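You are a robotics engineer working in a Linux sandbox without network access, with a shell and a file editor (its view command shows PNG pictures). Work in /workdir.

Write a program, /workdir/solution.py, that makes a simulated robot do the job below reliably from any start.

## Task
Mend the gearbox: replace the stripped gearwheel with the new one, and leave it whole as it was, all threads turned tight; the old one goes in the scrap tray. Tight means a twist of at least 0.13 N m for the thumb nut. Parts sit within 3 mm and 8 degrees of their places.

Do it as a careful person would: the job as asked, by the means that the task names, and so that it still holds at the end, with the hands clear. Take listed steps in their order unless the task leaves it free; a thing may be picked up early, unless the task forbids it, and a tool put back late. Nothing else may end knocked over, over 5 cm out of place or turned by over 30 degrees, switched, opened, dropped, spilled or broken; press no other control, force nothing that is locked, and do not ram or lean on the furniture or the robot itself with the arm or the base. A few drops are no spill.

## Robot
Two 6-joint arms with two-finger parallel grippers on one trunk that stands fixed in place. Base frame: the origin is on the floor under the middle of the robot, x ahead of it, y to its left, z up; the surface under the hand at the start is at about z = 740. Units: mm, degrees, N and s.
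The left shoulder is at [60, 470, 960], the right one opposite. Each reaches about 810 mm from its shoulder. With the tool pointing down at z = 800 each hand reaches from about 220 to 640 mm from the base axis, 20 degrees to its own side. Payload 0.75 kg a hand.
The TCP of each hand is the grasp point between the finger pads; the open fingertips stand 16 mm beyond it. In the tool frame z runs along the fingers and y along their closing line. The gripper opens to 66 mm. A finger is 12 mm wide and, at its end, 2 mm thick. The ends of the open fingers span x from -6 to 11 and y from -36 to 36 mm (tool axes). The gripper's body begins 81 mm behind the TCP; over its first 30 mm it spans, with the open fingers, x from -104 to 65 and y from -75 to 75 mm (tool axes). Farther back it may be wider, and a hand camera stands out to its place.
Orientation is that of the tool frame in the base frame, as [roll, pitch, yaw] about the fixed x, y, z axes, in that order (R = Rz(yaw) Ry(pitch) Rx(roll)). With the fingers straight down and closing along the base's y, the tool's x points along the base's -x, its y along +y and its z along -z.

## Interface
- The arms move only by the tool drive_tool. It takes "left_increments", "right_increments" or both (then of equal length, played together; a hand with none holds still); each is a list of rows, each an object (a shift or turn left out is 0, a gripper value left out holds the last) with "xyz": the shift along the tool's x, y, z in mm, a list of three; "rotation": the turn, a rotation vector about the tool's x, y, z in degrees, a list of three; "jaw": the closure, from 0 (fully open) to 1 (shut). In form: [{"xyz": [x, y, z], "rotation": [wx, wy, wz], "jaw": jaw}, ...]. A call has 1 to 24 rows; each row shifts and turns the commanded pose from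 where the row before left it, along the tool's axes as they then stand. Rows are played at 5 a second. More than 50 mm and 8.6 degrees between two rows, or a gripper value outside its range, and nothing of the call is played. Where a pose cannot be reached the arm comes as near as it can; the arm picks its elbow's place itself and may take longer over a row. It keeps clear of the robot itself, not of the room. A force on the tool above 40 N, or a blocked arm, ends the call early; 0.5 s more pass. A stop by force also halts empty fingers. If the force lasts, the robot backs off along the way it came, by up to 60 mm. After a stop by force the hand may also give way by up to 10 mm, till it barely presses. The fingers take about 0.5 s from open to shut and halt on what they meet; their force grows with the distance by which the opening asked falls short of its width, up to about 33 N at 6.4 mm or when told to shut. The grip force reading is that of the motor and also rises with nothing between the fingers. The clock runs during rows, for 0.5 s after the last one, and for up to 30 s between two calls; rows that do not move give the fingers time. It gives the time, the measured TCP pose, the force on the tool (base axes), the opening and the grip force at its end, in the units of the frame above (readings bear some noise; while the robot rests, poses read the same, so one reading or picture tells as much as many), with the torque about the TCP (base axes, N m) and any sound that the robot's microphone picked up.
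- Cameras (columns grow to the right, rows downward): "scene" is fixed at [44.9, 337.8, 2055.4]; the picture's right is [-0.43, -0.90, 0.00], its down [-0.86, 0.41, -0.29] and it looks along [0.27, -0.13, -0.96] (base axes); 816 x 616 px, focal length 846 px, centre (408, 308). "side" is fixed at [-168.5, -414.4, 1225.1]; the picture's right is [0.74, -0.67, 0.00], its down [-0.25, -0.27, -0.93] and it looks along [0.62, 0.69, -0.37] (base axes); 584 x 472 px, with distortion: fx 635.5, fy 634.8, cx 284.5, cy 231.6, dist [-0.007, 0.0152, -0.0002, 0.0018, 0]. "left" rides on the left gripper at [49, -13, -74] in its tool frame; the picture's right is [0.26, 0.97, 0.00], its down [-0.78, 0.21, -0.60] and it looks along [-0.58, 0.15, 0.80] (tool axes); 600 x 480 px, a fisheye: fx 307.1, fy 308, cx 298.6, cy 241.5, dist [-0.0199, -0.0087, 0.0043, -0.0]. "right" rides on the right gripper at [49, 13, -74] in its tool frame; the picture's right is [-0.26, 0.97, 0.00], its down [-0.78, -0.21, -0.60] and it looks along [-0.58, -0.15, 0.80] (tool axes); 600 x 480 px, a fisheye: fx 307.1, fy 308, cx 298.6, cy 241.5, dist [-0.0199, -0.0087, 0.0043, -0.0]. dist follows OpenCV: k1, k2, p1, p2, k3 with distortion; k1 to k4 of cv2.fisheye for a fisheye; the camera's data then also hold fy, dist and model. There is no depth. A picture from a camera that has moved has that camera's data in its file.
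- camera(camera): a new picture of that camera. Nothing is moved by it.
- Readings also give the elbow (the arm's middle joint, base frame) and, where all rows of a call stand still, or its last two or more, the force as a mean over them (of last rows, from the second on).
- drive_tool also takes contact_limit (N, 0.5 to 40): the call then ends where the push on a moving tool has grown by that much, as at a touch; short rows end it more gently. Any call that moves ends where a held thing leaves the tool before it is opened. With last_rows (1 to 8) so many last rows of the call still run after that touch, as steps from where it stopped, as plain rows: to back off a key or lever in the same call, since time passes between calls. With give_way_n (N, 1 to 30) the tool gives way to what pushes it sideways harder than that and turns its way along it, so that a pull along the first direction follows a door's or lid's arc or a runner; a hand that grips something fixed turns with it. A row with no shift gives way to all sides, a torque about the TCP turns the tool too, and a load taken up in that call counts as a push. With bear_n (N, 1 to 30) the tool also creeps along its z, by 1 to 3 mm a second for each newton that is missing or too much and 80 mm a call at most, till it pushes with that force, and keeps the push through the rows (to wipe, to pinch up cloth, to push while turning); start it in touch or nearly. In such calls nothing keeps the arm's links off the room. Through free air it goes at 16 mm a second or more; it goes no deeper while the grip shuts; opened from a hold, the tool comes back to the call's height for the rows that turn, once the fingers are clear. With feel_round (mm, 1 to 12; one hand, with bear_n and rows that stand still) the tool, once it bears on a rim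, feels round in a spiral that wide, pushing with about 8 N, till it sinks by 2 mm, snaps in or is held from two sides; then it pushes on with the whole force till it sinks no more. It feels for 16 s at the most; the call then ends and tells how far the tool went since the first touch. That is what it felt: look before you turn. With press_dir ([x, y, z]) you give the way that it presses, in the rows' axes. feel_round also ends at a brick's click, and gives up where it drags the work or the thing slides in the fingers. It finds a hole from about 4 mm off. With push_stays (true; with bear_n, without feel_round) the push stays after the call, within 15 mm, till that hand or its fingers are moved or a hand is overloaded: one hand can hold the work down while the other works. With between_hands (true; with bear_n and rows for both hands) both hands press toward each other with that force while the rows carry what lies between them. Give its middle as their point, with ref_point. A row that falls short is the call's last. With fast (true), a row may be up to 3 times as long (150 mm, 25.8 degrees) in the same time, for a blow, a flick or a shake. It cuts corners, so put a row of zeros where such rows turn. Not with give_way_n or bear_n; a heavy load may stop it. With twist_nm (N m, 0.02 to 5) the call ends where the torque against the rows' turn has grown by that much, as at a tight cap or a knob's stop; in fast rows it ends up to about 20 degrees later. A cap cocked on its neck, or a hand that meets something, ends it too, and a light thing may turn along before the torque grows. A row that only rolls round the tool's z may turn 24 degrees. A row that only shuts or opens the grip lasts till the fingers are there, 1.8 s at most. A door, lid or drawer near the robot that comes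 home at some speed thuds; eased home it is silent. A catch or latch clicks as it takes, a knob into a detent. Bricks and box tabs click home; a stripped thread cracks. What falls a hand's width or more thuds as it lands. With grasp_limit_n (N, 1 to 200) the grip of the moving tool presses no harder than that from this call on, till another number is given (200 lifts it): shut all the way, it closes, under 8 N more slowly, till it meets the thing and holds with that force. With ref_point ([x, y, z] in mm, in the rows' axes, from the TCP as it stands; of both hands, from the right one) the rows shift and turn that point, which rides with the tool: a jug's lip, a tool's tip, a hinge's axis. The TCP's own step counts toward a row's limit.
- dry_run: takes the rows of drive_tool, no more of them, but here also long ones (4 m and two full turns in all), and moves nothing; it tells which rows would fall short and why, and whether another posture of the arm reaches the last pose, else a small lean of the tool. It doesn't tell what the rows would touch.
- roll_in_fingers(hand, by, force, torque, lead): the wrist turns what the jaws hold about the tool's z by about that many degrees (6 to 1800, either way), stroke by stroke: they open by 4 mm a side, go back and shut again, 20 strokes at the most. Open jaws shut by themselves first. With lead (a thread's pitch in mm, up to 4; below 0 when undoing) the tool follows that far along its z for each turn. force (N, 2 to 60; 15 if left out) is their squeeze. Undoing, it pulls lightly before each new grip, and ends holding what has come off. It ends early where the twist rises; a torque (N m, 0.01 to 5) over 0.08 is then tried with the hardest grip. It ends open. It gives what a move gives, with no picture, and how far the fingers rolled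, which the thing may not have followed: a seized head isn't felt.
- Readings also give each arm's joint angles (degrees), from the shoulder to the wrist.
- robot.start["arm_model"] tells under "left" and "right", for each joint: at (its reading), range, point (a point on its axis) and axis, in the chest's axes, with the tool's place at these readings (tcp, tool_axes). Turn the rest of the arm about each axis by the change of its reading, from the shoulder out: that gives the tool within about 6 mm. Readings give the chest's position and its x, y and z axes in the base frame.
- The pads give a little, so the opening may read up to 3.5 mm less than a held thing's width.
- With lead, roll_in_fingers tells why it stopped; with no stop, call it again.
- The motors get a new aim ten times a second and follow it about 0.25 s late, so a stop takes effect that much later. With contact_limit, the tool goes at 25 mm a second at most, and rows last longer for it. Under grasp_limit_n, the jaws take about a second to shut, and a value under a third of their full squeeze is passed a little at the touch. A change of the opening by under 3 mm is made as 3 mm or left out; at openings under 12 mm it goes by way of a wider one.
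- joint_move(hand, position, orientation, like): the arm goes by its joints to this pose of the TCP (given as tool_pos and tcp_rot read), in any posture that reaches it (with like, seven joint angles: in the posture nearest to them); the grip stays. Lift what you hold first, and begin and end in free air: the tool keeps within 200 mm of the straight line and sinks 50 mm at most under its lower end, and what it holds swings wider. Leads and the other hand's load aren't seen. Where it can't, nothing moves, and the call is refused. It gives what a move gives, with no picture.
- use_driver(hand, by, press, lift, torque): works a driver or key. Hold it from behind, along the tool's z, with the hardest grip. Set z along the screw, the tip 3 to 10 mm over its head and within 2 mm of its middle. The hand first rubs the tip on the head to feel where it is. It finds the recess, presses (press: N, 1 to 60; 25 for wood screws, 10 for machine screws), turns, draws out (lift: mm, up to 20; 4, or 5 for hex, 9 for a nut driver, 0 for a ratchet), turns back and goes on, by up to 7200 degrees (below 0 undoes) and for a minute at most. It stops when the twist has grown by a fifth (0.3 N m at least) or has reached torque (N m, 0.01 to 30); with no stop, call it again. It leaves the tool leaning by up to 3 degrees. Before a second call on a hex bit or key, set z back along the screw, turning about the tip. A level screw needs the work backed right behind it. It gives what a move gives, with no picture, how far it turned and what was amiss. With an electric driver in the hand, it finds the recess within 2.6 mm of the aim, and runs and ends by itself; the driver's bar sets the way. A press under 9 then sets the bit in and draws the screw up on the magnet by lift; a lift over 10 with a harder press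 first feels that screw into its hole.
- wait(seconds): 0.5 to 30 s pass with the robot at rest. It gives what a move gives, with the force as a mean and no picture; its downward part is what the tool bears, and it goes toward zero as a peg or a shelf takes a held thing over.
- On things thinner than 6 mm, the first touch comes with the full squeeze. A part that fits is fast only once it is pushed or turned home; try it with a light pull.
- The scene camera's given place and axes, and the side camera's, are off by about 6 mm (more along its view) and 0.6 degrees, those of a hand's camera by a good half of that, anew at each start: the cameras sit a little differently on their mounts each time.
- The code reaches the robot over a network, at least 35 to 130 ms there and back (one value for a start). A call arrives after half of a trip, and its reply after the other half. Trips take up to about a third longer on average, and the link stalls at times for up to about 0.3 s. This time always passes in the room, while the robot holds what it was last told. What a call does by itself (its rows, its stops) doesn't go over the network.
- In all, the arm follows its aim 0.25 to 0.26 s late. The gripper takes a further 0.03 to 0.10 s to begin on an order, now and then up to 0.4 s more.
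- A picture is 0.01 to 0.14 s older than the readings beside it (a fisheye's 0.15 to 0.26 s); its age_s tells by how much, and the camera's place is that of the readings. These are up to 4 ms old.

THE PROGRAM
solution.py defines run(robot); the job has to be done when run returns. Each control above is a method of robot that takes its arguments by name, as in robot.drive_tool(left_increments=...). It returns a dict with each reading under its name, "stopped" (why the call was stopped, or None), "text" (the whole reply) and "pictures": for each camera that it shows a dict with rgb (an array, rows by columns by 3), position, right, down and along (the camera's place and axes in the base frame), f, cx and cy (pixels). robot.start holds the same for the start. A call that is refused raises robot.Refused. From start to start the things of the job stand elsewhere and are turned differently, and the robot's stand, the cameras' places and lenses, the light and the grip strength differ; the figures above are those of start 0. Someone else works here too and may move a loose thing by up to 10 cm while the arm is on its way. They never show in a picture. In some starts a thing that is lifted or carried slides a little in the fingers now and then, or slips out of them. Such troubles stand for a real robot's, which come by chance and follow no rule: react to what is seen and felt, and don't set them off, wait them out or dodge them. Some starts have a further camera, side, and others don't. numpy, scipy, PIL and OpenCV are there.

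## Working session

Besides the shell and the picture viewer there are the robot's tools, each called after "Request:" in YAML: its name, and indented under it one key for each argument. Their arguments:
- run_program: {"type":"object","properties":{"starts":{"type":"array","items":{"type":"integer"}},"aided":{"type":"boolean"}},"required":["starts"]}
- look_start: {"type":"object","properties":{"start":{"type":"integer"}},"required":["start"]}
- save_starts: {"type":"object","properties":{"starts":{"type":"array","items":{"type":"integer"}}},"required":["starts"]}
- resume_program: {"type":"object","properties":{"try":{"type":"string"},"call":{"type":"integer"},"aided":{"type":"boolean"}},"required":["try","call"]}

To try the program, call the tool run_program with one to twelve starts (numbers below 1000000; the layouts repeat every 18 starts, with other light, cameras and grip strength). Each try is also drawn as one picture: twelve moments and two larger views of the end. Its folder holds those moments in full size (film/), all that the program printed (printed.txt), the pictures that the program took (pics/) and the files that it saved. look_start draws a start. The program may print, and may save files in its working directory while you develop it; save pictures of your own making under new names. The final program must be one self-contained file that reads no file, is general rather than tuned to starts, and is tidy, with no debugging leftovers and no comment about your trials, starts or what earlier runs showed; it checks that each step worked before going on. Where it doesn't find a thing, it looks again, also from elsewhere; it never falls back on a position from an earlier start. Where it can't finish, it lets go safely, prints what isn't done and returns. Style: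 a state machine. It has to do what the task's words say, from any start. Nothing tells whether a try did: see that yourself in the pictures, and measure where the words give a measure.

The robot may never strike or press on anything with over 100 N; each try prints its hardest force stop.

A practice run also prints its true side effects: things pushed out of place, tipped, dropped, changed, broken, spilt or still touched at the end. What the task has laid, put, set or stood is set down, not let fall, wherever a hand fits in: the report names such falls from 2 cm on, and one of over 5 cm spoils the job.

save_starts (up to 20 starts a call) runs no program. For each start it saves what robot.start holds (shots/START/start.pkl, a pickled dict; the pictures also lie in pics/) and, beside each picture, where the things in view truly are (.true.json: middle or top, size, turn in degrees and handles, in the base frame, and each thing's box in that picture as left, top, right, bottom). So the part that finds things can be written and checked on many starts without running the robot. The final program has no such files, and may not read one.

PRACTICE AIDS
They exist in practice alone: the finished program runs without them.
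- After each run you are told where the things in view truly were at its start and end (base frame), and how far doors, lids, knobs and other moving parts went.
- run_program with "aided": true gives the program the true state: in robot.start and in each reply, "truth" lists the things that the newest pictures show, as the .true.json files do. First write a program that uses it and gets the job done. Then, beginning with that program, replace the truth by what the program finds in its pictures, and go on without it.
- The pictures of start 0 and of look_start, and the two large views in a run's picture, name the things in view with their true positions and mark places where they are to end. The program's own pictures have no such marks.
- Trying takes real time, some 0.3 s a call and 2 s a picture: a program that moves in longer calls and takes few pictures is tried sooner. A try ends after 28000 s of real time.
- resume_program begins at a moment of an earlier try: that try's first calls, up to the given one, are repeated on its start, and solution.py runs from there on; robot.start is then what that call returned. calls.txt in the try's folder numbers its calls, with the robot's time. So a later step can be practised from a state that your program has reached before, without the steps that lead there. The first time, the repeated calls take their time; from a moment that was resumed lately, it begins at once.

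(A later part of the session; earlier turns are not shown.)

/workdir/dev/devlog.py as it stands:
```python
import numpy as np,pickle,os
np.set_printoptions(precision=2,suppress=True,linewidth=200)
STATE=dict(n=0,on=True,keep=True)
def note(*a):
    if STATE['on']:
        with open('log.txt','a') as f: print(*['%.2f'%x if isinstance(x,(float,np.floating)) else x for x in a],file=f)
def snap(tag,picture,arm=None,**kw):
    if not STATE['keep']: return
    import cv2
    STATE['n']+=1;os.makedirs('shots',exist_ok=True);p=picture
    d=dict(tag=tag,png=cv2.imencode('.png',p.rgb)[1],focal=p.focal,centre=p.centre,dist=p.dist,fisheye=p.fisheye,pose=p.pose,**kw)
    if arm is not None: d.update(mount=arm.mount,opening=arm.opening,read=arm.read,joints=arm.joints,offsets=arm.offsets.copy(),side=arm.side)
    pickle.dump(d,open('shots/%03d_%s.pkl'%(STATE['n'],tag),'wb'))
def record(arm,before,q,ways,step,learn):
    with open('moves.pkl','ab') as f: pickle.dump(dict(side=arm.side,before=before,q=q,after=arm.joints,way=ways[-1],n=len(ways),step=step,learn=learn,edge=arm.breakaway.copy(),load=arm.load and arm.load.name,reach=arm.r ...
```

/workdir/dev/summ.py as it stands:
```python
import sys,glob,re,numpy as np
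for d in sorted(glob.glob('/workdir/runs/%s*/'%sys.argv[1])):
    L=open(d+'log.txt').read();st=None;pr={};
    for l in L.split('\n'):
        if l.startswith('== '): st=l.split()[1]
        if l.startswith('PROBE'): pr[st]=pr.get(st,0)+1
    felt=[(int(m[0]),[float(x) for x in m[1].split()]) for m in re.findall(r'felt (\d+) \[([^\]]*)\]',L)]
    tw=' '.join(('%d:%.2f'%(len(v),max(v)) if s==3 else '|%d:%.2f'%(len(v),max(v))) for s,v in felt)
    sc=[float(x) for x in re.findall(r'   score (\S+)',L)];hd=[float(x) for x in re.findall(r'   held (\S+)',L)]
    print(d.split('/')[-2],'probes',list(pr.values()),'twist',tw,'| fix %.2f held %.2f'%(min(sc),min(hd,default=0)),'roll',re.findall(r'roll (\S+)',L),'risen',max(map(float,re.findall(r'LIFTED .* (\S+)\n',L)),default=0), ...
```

```bash
cd /workdir/dev; python summ.py 037; cd ../runs; grep -B3 -A3 LOST 037*/log.txt | cut -c1-420 | grep -v "TROUBLE\|RECOVER"
```

```text
037_start55 probes [1, 2, 2] twist |27:0.03 |25:0.18 6:0.21 |18:0.10 6:0.24 | fix 0.67 held 0.59 roll ['-7.86', '-0.49'] risen 0.5 insp ['1.08', '-0.34']
037_start56 probes [1, 1, 4] twist |17:0.09 9:0.21 |27:0.05 |18:0.09 7:0.22 | fix 0.74 held 0.64 roll ['1.73', '2.63'] risen 0.64 insp ['0.72', '0.78']
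037_start57 probes [1, 1, 2] twist |18:0.12 7:0.27 |22:0.08 6:0.22 | fix 0.66 held 0.62 roll ['-2.61', '-1.34'] risen 0.22 insp ['1.32', '1.05']
037_start58 probes [1, 2, 3] twist |27:0.02 |27:0.02 |27:0.03 |19:0.09 9:0.22 |18:0.10 12:0.21 | fix 0.68 held 0.62 roll ['-4.25', '-1.98'] risen 0.72 insp ['1.13', '-1.11']
037_start59 probes [1, 1, 2] twist |18:0.11 7:0.25 |17:0.10 6:0.22 | fix 0.63 held 0.61 roll ['1.82', '4.00'] risen 1.05 insp ['0.52', '0.99']
037_start60 probes [1, 1, 2] twist |27:0.01 |27:0.01 |27:0.02 |19:0.10 6:0.23 |23:0.15 3:0.25 | fix 0.62 held 0.59 roll ['-0.81', '-1.04'] risen 0.9 insp ['0.44', '0.36']
037_start61 probes [1, 1, 2] twist |27:0.02 |27:0.03 |19:0.09 15:0.22 |27:0.04 |23:0.12 12:0.22 | fix 0.67 held 0.63 roll ['0.42'] risen 0.37 insp ['1.24', '0.83']
037_start62 probes [1, 1, 9] twist |19:0.17 8:0.22 |23:0.13 16:0.19 2:0.23 | fix 0.68 held 0.58 roll ['2.22', '0.56'] risen 0.53 insp ['0.58', '0.84']
037_start63 probes [2, 1, 2] twist |17:0.07 16:0.20 3:0.26 |22:0.10 7:0.24 | fix 0.68 held 0.63 roll ['2.87', '-1.44'] risen 1.38 insp ['0.52', '0.18']
037_start64 probes [1, 1, 2] twist |17:0.08 6:0.23 |18:0.16 3:0.24 | fix 0.70 held 0.62 roll ['0.98', '-4.53'] risen 0.29 insp ['0.73', '0.46']
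037_start65 probes [1, 1, 2] twist |27:0.02 |23:0.08 16:0.21 15:0.24 |27:0.03 |22:0.10 7:0.23 | fix 0.65 held 0.64 roll ['4.13', '-0.10'] risen 0.21 insp ['0.17', '0.19']
037_start66 probes [1, 1, 2] twist |18:0.22 7:0.22 |17:0.07 16:0.18 3:0.27 | fix 0.67 held 0.58 roll ['-0.94', '0.82'] risen 0.46 insp ['0.74', '1.10']
037_start57/log.txt-  TRUE [('gearbox bed', [328.0, 68.0, 799.0], -81.0, 0), ('gearwheel', [331.0, 51.0, 817.0], 160.0, 0), ('bearing bar', [345.0, 348.0, 745.0], -12.0, 180), ('thumb nut', [412.0, 296.0, 747.0], -134.0, 0), ('thumb nut', [284.0, 312.0, 747.0], -105.0, 0), ('stripped gearwheel', [417.0, -160.0, 761.0], -118.0, 0), ('scrap tray', [417.0, -159.0, 760.0], 156.0, 0)]
037_start57/log.txt:   LOST bearing bar [365.7  412.42 877.4 ]
037_start57/log.txt-== FIT_BAR call 282 clock 494.70
037_start57/log.txt-   spot bearing bar 0.83 [ -9.67 -61.17  -1.99   0.84  -0.23  -1.1 ]
037_start57/log.txt-   grasp cost 9.05
--
037_start60/log.txt-  TRUE [('gearbox bed', [466.0, 35.0, 799.0], -96.0, 0), ('gearwheel', [408.0, 177.0, 757.0], -4.0, 0), ('bearing bar', [466.0, 35.0, 831.0], -96.0, 0), ('thumb nut', [472.0, 97.0, 843.0], -96.0, 0), ('thumb nut', [459.0, -26.0, 843.0], -96.0, 0), ('stripped gearwheel', [464.0, 18.0, 817.0], -96.0, 0), ('scrap tray', [442.0, -119.0, 760.0], -114.0, 0)]
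037_start60/log.txt:   LOST new gearwheel [408.59 194.24 882.78]
037_start60/log.txt-== DRAW_NEAR call 46 clock 64.60
037_start60/log.txt-work place [-50.  40. -30.]
037_start60/log.txt-   slanted 0.73 0.74 1.74
```

```bash
cd /workdir/dev; python view.py 037_start57 | tr ' ' '\n' | grep "spot\|closer" | tr '\n' ' '
```

```text
052_spot 053_spot 054_closer 055_closer 064_spot 065_closer 066_closer 068_spot 069_closer 070_spot 071_spot 072_closer 073_closer 082_spot 083_spot 084_closer 085_closer 104_spot 105_closer 106_closer 
```

```bash
cd /workdir; ls; ls dev; wc -l dev/p*.py
```

```text
dev
pics
runs
shots
solution.py
start0
P.pkl
__pycache__
build.py
cal.py
cal2.py
ck_bar.pkl
ck_gear.pkl
ck_gearon.pkl
ck_n0.pkl
ck_n1.pkl
ck_new.pkl
ck_nuton.pkl
ck_pin.pkl
ck_u6.pkl
ck_u9.pkl
dev.py
devlog.py
ed.py
fing.pkl
good_033.py
k0.py
mont.py
old
p1_geom.py
p2_vision.py
p3_arm.py
p4_parts.py
p5_find.py
p6_hand.py
p7_job.py
p8_states.py
pick.py
stub.py
summ.py
t1.py
t10.py
t11.py
t12.py
t13.py
t14.py
t15.py
t16.py
t17.py
t18.py
t19.py
t2.py
t20.py
t21.py
t22.py
t23.py
t24.py
t25.py
t26.py
t27.py
t3.py
t4.py
t5.py
t6.py
t7.py
t8.py
t9.py
v0.py
v1.py
view.py
x0.py
   89 dev/p1_geom.py
  329 dev/p2_vision.py
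  281 dev/p3_arm.py
   50 dev/p4_parts.py
  105 dev/p5_find.py
   49 dev/p6_hand.py
  540 dev/p7_job.py
  364 dev/p8_states.py
   10 dev/pick.py
 1817 total
```

```bash
cd /workdir/dev; cat p1_geom.py p2_vision.py
```

```text
import cv2
import numpy as np
from scipy.spatial.transform import Rotation

from devlog import note, snap, record
# ------------------------------------------------------------------ geometry


def frame(R=None, p=(0, 0, 0)):
    M = np.eye(4)
    if R is not None:
        M[:3, :3] = R
    M[:3, 3] = p
    return M


def turn(v):
    """Rotation matrix of a rotation vector in degrees."""
    return cv2.Rodrigues(np.radians(np.asarray(v, float)))[0]


def turn_of(R):
    return Rotation.from_matrix(R).as_rotvec(degrees=True)


def rot_z(angle):
    return turn((0, 0, angle))


def shift(x=0.0, y=0.0, z=0.0):
    return frame(p=(x, y, z))


def twist(x):
    return frame(turn(x[3:]), x[:3])


def inv(M):
    return frame(M[:3, :3].T, -M[:3, :3].T @ M[:3, 3])


def apply(M, P):
    return np.asarray(P, float) @ M[:3, :3].T + M[:3, 3]


def gap(A, B):
    """Shift and turn, in base axes, that lead from pose A to pose B."""
    return np.r_[B[:3, 3] - A[:3, 3], turn_of(B[:3, :3] @ A[:3, :3].T)]


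def moved(M, d):
    return frame(turn(d[3:]) @ M[:3, :3], M[:3, 3] + d[:3])


def raised(M, height):
    return shift(z=height) @ M


def norm(v):
    return float(np.linalg.norm(v))


def unit(v):
    return np.asarray(v, float) / max(norm(v), 1e-9)


def wrap(angle, period=360.0):
    return (angle + period / 2) % period - period / 2


def heading(v):
    return float(np.degrees(np.arctan2(v[1], v[0])))


def tilt_of(M):
    return float(np.degrees(np.arccos(min(1.0, abs(M[2, 2])))))


def pointing_down(yaw):
    """Fingers straight down; at yaw 0 they close along y and the camera is on the robot's side."""
    return rot_z(yaw) @ np.diag([-1.0, 1.0, -1.0])


def yaw_of(tool):
    return heading(tool[:3, 1]) - 90


def levelled(M, height=None):
    return frame(rot_z(heading(M[:3, 0])), (M[0, 3], M[1, 3], M[2, 3] if height is None else height))
from p1_geom import *
# ------------------------------------------------------------------ pictures


class Picture:
    """One camera image with its lens model; `pose` is the camera in the frame of the caller."""

    def __init__(self, data):
        self.rgb = np.ascontiguousarray(data["rgb"])
        self.height, self.width = self.rgb.shape[:2]
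        self.focal = np.array([data["f"], data.get("fy", data["f"])], float)
        self.centre = np.array([data["cx"], data["cy"]], float)
        self.fisheye = data.get("model") == "fisheye"
        self.dist = np.asarray(data["dist"], float) if "dist" in data else np.zeros(5)
        u, _, v = np.linalg.svd(np.stack([data["right"], data["down"], data["along"]], 1))
        self.pose = frame(u @ v, data["position"])
        self.soft = cv2.GaussianBlur(np.sqrt(self.rgb.astype(np.float32) / 255), (0, 0), 0.7)
        self.blocked = np.zeros((self.height, self.width), bool)
        if self.fisheye:
            rows, cols = np.mgrid[:self.height, :self.width]
            self.blocked = np.hypot(cols - self.centre[0], rows - self.centre[1]) > 1.03 * self.focal[0]
        self._edge_maps = None

    def pixels(self, X):
        """Pixels of points given in the camera's frame."""
        k = self.dist
        if self.fisheye:
            r = np.hypot(X[..., 0], X[..., 1]) + 1e-9
            t = np.arctan2(r, X[..., 2])
            t2 = np.minimum(t * t, 2.5)
            xy = X[..., :2] * (t * (1 + t2 * (k[0] + t2 * (k[1] + t2 * (k[2] + t2 * k[3])))) / r)[..., None]
        else:
            z = np.maximum(X[..., 2], 1.0)
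            x, y = X[..., 0] / z, X[..., 1] / z
            r2 = np.minimum(x * x + y * y, 1.0)
            s = 1 + r2 * (k[0] + r2 * (k[1] + r2 * k[4]))
            xy = np.stack([x * s + 2 * k[2] * x * y + k[3] * (r2 + 2 * x * x),
                           y * s + k[2] * (r2 + 2 * y * y) + 2 * k[3] * x * y], -1)
        return xy * self.focal + self.centre

    def project(self, P):
        return self.pixels(apply(inv(self.pose), P))

    def inside(self, u, margin=3):
        return (u[..., 0] > margin) & (u[..., 0] < self.width - 1 - margin) \
            & (u[..., 1] > margin) & (u[..., 1] < self.height - 1 - margin)

    def shows(self, u):
        ok = self.inside(u)
        ok[ok] = ~self.blocked[u[ok][:, 1].astype(int), u[ok][:, 0].astype(int)]
        return ok

    def edge_maps(self):
        """Softened edge strength for eight directions of the edge's normal."""
        if self._edge_maps is None:
            gx, gy = cv2.Sobel(self.soft, cv2.CV_32F, 1, 0) / 8, cv2.Sobel(self.soft, cv2.CV_32F, 0, 1) / 8
            maps = []
            for a in np.arange(8) * np.pi / 8:
                g = np.linalg.norm(gx * float(np.cos(a)) + gy * float(np.sin(a)), axis=2)
                g = cv2.GaussianBlur(cv2.dilate(np.minimum(g / 0.06, 1), np.ones((3, 3))), (0, 0), 1.2)
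                g[self.blocked] = 0.25
                maps.append(g)
            self._edge_maps = np.array(maps)
        return self._edge_maps


def edge_strengths(image, centres, normal, tooth):
    """The contrast across an edge at rows of places. For a toothed edge, `tooth` is its pitch in pixels.

    Coarse teeth are found by the ripple that they make along the edge, which is strongest on the pitch circle.
    """
    def sample(rows, along, across):
        shifts = (normal[rows, ::-1] * (1, -1) * along + normal[rows] * across) * np.maximum(tooth[rows, None], 3)
        q = (centres[rows] + shifts[:, None]).astype(np.float32)
        colours = cv2.remap(image, q[..., 0], q[..., 1], cv2.INTER_LINEAR, borderMode=cv2.BORDER_REPLICATE)
        return colours.reshape(*q.shape[:2], -1)

    g = np.zeros(centres.shape[:2])
    for rows, across, gain in ((tooth <= 3, 0.167, 0.2), ((tooth > 3) & (tooth <= 7), 0.38, 0.1)):
        if rows.any():
            contrast = sum(sample(rows, t, across) - sample(rows, t, -across) for t in np.arange(-2, 3) / 5)
            g[rows] = gain * np.linalg.norm(contrast, axis=2)
    rows = tooth > 7
    if rows.any():
        ripple = sum(sample(rows, t, across) * np.exp(2j * np.pi * t)
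                     for t in np.arange(-3.5, 4) / 8 for across in (-0.2, 0, 0.2))
        g[rows] = 0.15 * np.linalg.norm(ripple, axis=2)
    return g


def nearest_edges(image, u, normal, reach, tooth=0.0):
    """Distance along each normal to the likeliest edge, and that edge's strength."""
    steps = np.arange(-reach - 0.5, reach + 0.51, 0.5)
    g = edge_strengths(image, u[:, None] + steps[None, :, None] * normal[:, None], normal, tooth + np.zeros(len(u)))
    peak = (g[:, 1:-1] >= g[:, 2:]) & (g[:, 1:-1] > g[:, :-2])
    merit = np.where(peak, np.sqrt(g[:, 1:-1]) * np.exp(-0.5 * (steps[1:-1] / (0.7 * reach)) ** 2), 0)
    k, i = merit.argmax(1) + 1, np.arange(len(u))
    a, b, c = g[i, k - 1], g[i, k], g[i, k + 1]
    found = merit.max(1) > 0
    distance = steps[k] + 0.25 * (a - c) / np.minimum(a - 2 * b + c, -1e-9)
    return np.where(found, distance, 0), np.where(found, b, 0)


# ------------------------------------------------------------------ solids and their outlines


def line_points(a, b, weight, count):
    """Rows of point, tangent, weight and tooth pitch along a straight edge."""
    t = (np.arange(count) + 0.5) / count
    return np.c_[a + t[:, None] * (b - a), np.tile([*unit(b - a), weight, 0], (count, 1))]


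class Solid:
    """An upright box (half = two half sides) or cylinder (half = radius).

    Four weights tell how well its edges show: the top's outline, the top's crease toward the eye, the foot
    and the upright outline. With all of them 0 it only hides things.
    """

    def __init__(self, x, y, z0, z1, half, weights=(1.0, 0.5, 1.0, 1.0), tooth=0.0):
        self.at = np.array([x, y, 0.0])
        self.z0, self.z1, self.half, self.weights = z0, z1, half, weights
        self.round = np.isscalar(half)
        if self.round:
            a = np.linspace(0, 2 * np.pi, int(np.clip(4 * half, 12, 56)), endpoint=False)
            self.rim = np.c_[half * np.cos(a), half * np.sin(a), 0 * a, -np.sin(a), np.cos(a), 0 * a, 0 * a, 0 * a + tooth]
        else:
            corners = np.array([(1, 1, 0), (-1, 1, 0), (-1, -1, 0), (1, -1, 0)]) * (*half, 0)
            self.rim = np.vstack([line_points(a, b, 1.0, int(np.clip(norm(b - a) / 2, 6, 36)))
                                  for a, b in zip(corners, np.roll(corners, -1, 0))])
        self.rim[:, :3] += self.at

    def outline(self, eye):
        """Rows of point, tangent and weight of the edges that face the eye."""
        top, crease, foot, upright = self.weights
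        facing = np.cross(eye - self.rim[:, :3], self.rim[:, 3:6])[:, 2] > 0
        upper, lower = self.rim.copy(), self.rim[facing]
        upper[:, 2], upper[:, 6] = self.z1, np.where(facing & (self.z1 > self.z0), crease, top)
        lower[:, 2], lower[:, 6] = self.z0, foot * (self.z1 > self.z0)
        parts = [upper, lower]
        e = (eye - self.at)[:2]
        if self.round:
            turns = np.arctan2(e[1], e[0]) + np.array([1, -1]) * np.arccos(min(1.0, self.half / max(norm(e), 1e-6)))
            feet = self.half * np.c_[np.cos(turns), np.sin(turns)] if facing.any() else []
        else:
            feet = [c for c in np.array([(1, 1), (-1, 1), (-1, -1), (1, -1)]) * self.half
                    if ((e - c) * c > 0).sum() == 1]
        for x, y in feet if self.z1 - self.z0 > 4 else []:
            parts.append(line_points(self.at + (x, y, self.z0), self.at + (x, y, self.z1), upright,
                                     int((self.z1 - self.z0) / 2)))
        rows = np.vstack(parts)
        return rows[rows[:, 6] > 0]

    def distance(self, P):
        """How far points lie beside or above it."""
        d = P[:, :2] - self.at[:2]
        beside = np.linalg.norm(d, axis=1) - self.half if self.round else (np.abs(d) - self.half).max(1)
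        return np.maximum(beside, P[:, 2] - self.z1)

    def hides(self, eye, P, skin=0.4):
        if self.z1 - self.z0 <= 2 * skin:
            return np.zeros(len(P), bool)
        D = P - eye
        D = np.where(np.abs(D) < 1e-9, 1e-9, D)
        e = eye - self.at
        a, b = (self.z0 + skin - e[2]) / D[:, 2], (self.z1 - skin - e[2]) / D[:, 2]
        enter, leave = np.minimum(a, b), np.maximum(a, b)
        if self.round:
            aa, bb = (D[:, :2] ** 2).sum(1), D[:, :2] @ e[:2]
            root = bb * bb - aa * (e[:2] @ e[:2] - (self.half - skin) ** 2)
            span = np.sqrt(np.maximum(root, 0))
            enter = np.maximum(enter, (-bb - span) / aa)
            leave = np.where(root > 0, np.minimum(leave, (-bb + span) / aa), -1)
        else:
            for i in (0, 1):
                a, b = (skin - self.half[i] - e[i]) / D[:, i], (self.half[i] - skin - e[i]) / D[:, i]
                enter, leave = np.maximum(enter, np.minimum(a, b)), np.minimum(leave, np.maximum(a, b))
        return (enter < leave) & (enter < 1) & (leave > 0)


def seen_outline(picture, solids, pose, others=()):
    """The outline points of a body that neither it nor the other (solids, pose) bodies hide."""
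    eye = (inv(pose) @ picture.pose)[:3, 3]
    rows = np.vstack([solid.outline(eye) for solid in solids])
    keep = np.ones(len(rows), bool)
    for body, place, skin in [(solids, pose, 0.4)] + [(s, p, -1.0) for s, p in others]:
        there = inv(place) @ pose
        P, e = apply(there, rows[:, :3]), apply(there, eye)
        for solid in body:
            keep &= ~solid.hides(e, P, skin)
    return rows[keep]


def outline_pixels(picture, rows, pose):
    M = inv(picture.pose) @ pose
    u = picture.pixels(apply(M, rows[:, :3]))
    t = picture.pixels(apply(M, rows[:, :3] + 0.2 * rows[:, 3:6])) - u
    length = np.linalg.norm(t, axis=1) + 1e-12
    return u, t[:, ::-1] * (1, -1) / length[:, None], rows[:, 7] * length / 0.2


def edge_jacobian(picture, rows, pose, u, normal):
    M = inv(picture.pose) @ pose
    return np.stack([((picture.pixels(apply(M @ twist(e * 0.01), rows[:, :3])) - u) * normal).sum(1) / 0.01
                     for e in np.eye(6)], 1)


def refine(picture, solids, pose, prior, spread, others=(), reaches=(7, 5, 3.5, 2.5, 2, 2)):
    """Pulls a body's outline onto the picture's edges. Gives its pose and the share that matches.

    `spread` (mm and degrees, in the body's axes) tells how far it may plausibly lie from `prior`.
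    """
    hold = np.diag(1 / np.asarray(spread, float) ** 2)
    score = 0.0
    for reach in reaches:
        rows = seen_outline(picture, solids, pose, others)
        u, normal, tooth = outline_pixels(picture, rows, pose)
        ok = picture.shows(u)
        if ok.sum() < 12:
            return pose, 0.0
        rows, u, normal = rows[ok], u[ok], normal[ok]
        distance, strength = nearest_edges(picture.soft, u, normal, reach, tooth[ok])
        trust = rows[:, 6] * np.clip(strength / 0.04, 0, 1)
        J = edge_jacobian(picture, rows, pose, u, normal)
        back = inv(pose) @ prior
        back = np.r_[back[:3, 3], turn_of(back[:3, :3])]
        x = np.zeros(6)
        for _ in range(6):
            w = trust / (1 + ((distance - J @ x) / (0.25 * reach)) ** 2)
            x = np.linalg.solve(J.T @ (w[:, None] * J) + hold, J.T @ (w * distance) + hold @ back)
        pose = pose @ twist(x)
        score = (trust * np.exp(-0.5 * ((distance - J @ x) / 0.8) ** 2)).sum() / (rows[:, 6].sum() + 3)
    return pose, float(score)


def slide(picture, solids, pose, radius, others=()):
    """Shifts a body across the view, by up to `radius` pixels, to where its outline meets most edges."""
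    rows = seen_outline(picture, solids, pose, others)
    u, normal, _ = outline_pixels(picture, rows, pose)
    ok = picture.inside(u)
    if ok.sum() < 12:
        return 0.0, pose
    rows, u, normal = rows[ok], u[ok], normal[ok]
    maps = np.pad(picture.edge_maps(), ((0, 0), (radius, radius), (radius, radius)), constant_values=0.25)
    bins = np.round(np.arctan2(normal[:, 1], normal[:, 0]) / np.pi * 8).astype(int) % 8
    votes = np.zeros((2 * radius + 1, 2 * radius + 1), np.float32)
    for (x, y), k, w in zip(np.round(u).astype(int), bins, rows[:, 6]):
        votes += w * maps[k, y:y + 2 * radius + 1, x:x + 2 * radius + 1]
    row, col = np.unravel_index(votes.argmax(), votes.shape)
    X = apply(inv(picture.pose) @ pose, rows[:, :3])
    J = np.stack([(picture.pixels(X @ turn(e * 0.01).T) - u).ravel() / 0.01 for e in np.eye(3)], 1)
    swing = np.linalg.lstsq(J, np.tile((col - radius, row - radius), len(u)), rcond=None)[0]
    return votes.max() / rows[:, 6].sum(), picture.pose @ frame(turn(swing)) @ inv(picture.pose) @ pose


def best_fit(fits):
    return max(fits, key=lambda fit: fit[1])


def locate(picture, solids, guess, spread, others=(), radius=0, yaws=(0,), heights=(0,), tries=3):
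    """Best fit near a guess; with a radius, a coarse search comes first."""
    starts = []
    if radius:
        starts = [slide(picture, solids, guess @ frame(rot_z(yaw), (0, 0, dz)), radius, others)
                  for yaw in yaws for dz in heights]
        starts = [pose for _, pose in sorted(starts, key=lambda s: -s[0])[:tries]]
    return best_fit(refine(picture, solids, start, guess, spread, others) for start in [guess] + starts)


# ------------------------------------------------------------------ fingers

# Silhouette edges of a finger in tool axes, y counted outward from its gripping face:
# the tip, the edge away from the camera and the outer ridge.
FINGER_EDGES = np.array([[(6.3, 0.3, 16.4), (-1.2, 0.3, 16.0)],
                         [(-2.8, 0.5, 13.9), (-20.8, 5.3, -35.9)],
                         [(8.0, 2.6, 14.0), (16.0, 19.3, -24.7)]])
FINGER_SHAPE = np.array([(-30, 8, -62), (-2.1, 0.2, 16), (7.6, 1.2, 16.4), (16, 19, -24), (21, 26, -36),
                         (18, 46, -50), (0, 70, -75), (-30, 40, -70)], float)


def on_finger(points, side, opening):
    return np.asarray(points, float) * (1, side, 1) + (0, side * opening / 2, 0)


def finger_outline(opening):
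    return np.vstack([line_points(*on_finger(edge, side, opening), 1.0, count)
                      for side in (-1, 1) for edge, count in zip(FINGER_EDGES, (10, 22, 20))])


def mask_fingers(picture, mount, opening):
    mask = np.zeros((picture.height, picture.width), np.uint8)
    for side in (-1, 1):
        corners = on_finger(FINGER_SHAPE, side, opening)
        border = np.vstack([np.linspace(a, b, 8) for a, b in zip(corners, np.roll(corners, -1, 0))])
        cv2.fillPoly(mask, [np.round(picture.pixels(apply(inv(mount), border))).astype(np.int32)], 1)
    picture.blocked = picture.blocked | (cv2.dilate(mask, np.ones((7, 7))) > 0)


def fit_mount(views, mount):
    """The hand camera's true place on its gripper, from (picture, opening) views of the fingers."""
    shades = [np.minimum(picture.soft.max(2), 0.6) for picture, _ in views]
    outlines = [finger_outline(opening) for _, opening in views]
    grid = np.stack(np.meshgrid(*[np.arange(-10, 10.1, 1.0)] * 3), -1).reshape(-1, 1, 3)
    votes = 0
    for (picture, _), shade, rows in zip(views, shades, outlines):
        strength = np.hypot(cv2.Sobel(shade, cv2.CV_32F, 1, 0), cv2.Sobel(shade, cv2.CV_32F, 0, 1))
        strength = cv2.GaussianBlur(np.minimum(strength, 0.4), (0, 0), 1.5)
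        u = picture.pixels(apply(inv(mount), rows[::2, :3] - grid)).astype(np.float32)
        votes = votes + cv2.remap(strength, u[..., 0], u[..., 1], cv2.INTER_LINEAR).sum(1)
    x = np.r_[grid[votes.argmax(), 0], 0, 0, 0]
    hold = np.diag(1 / np.array([3, 3, 3, 0.25, 0.25, 0.25]) ** 2)
    for reach in (4, 3, 2, 2):
        Js, ds, ws = [], [], []
        for (picture, _), shade, rows in zip(views, shades, outlines):
            picture.pose = moved(mount, x)
            u, normal, _ = outline_pixels(picture, rows, np.eye(4))
            distance, strength = nearest_edges(shade, u, normal, reach)
            Js.append(np.stack([((picture.pixels(apply(inv(moved(mount, x + e * 0.01)), rows[:, :3])) - u)
                                 * normal).sum(1) / 0.01 for e in np.eye(6)], 1))
            ds.append(distance)
            ws.append(np.clip(strength / 0.05, 0, 1))
        J, distance, trust = np.vstack(Js), np.concatenate(ds), np.concatenate(ws)
        step = np.zeros(6)
        for _ in range(5):
            w = trust / (1 + ((distance - J @ step) / (0.25 * reach)) ** 2)
            step = np.linalg.solve(J.T @ (w[:, None] * J) + hold, J.T @ (w * distance) - hold @ x)
        x = x + step
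    return moved(mount, x), float(np.mean(trust * (np.abs(distance - J @ step) < 1)))
```

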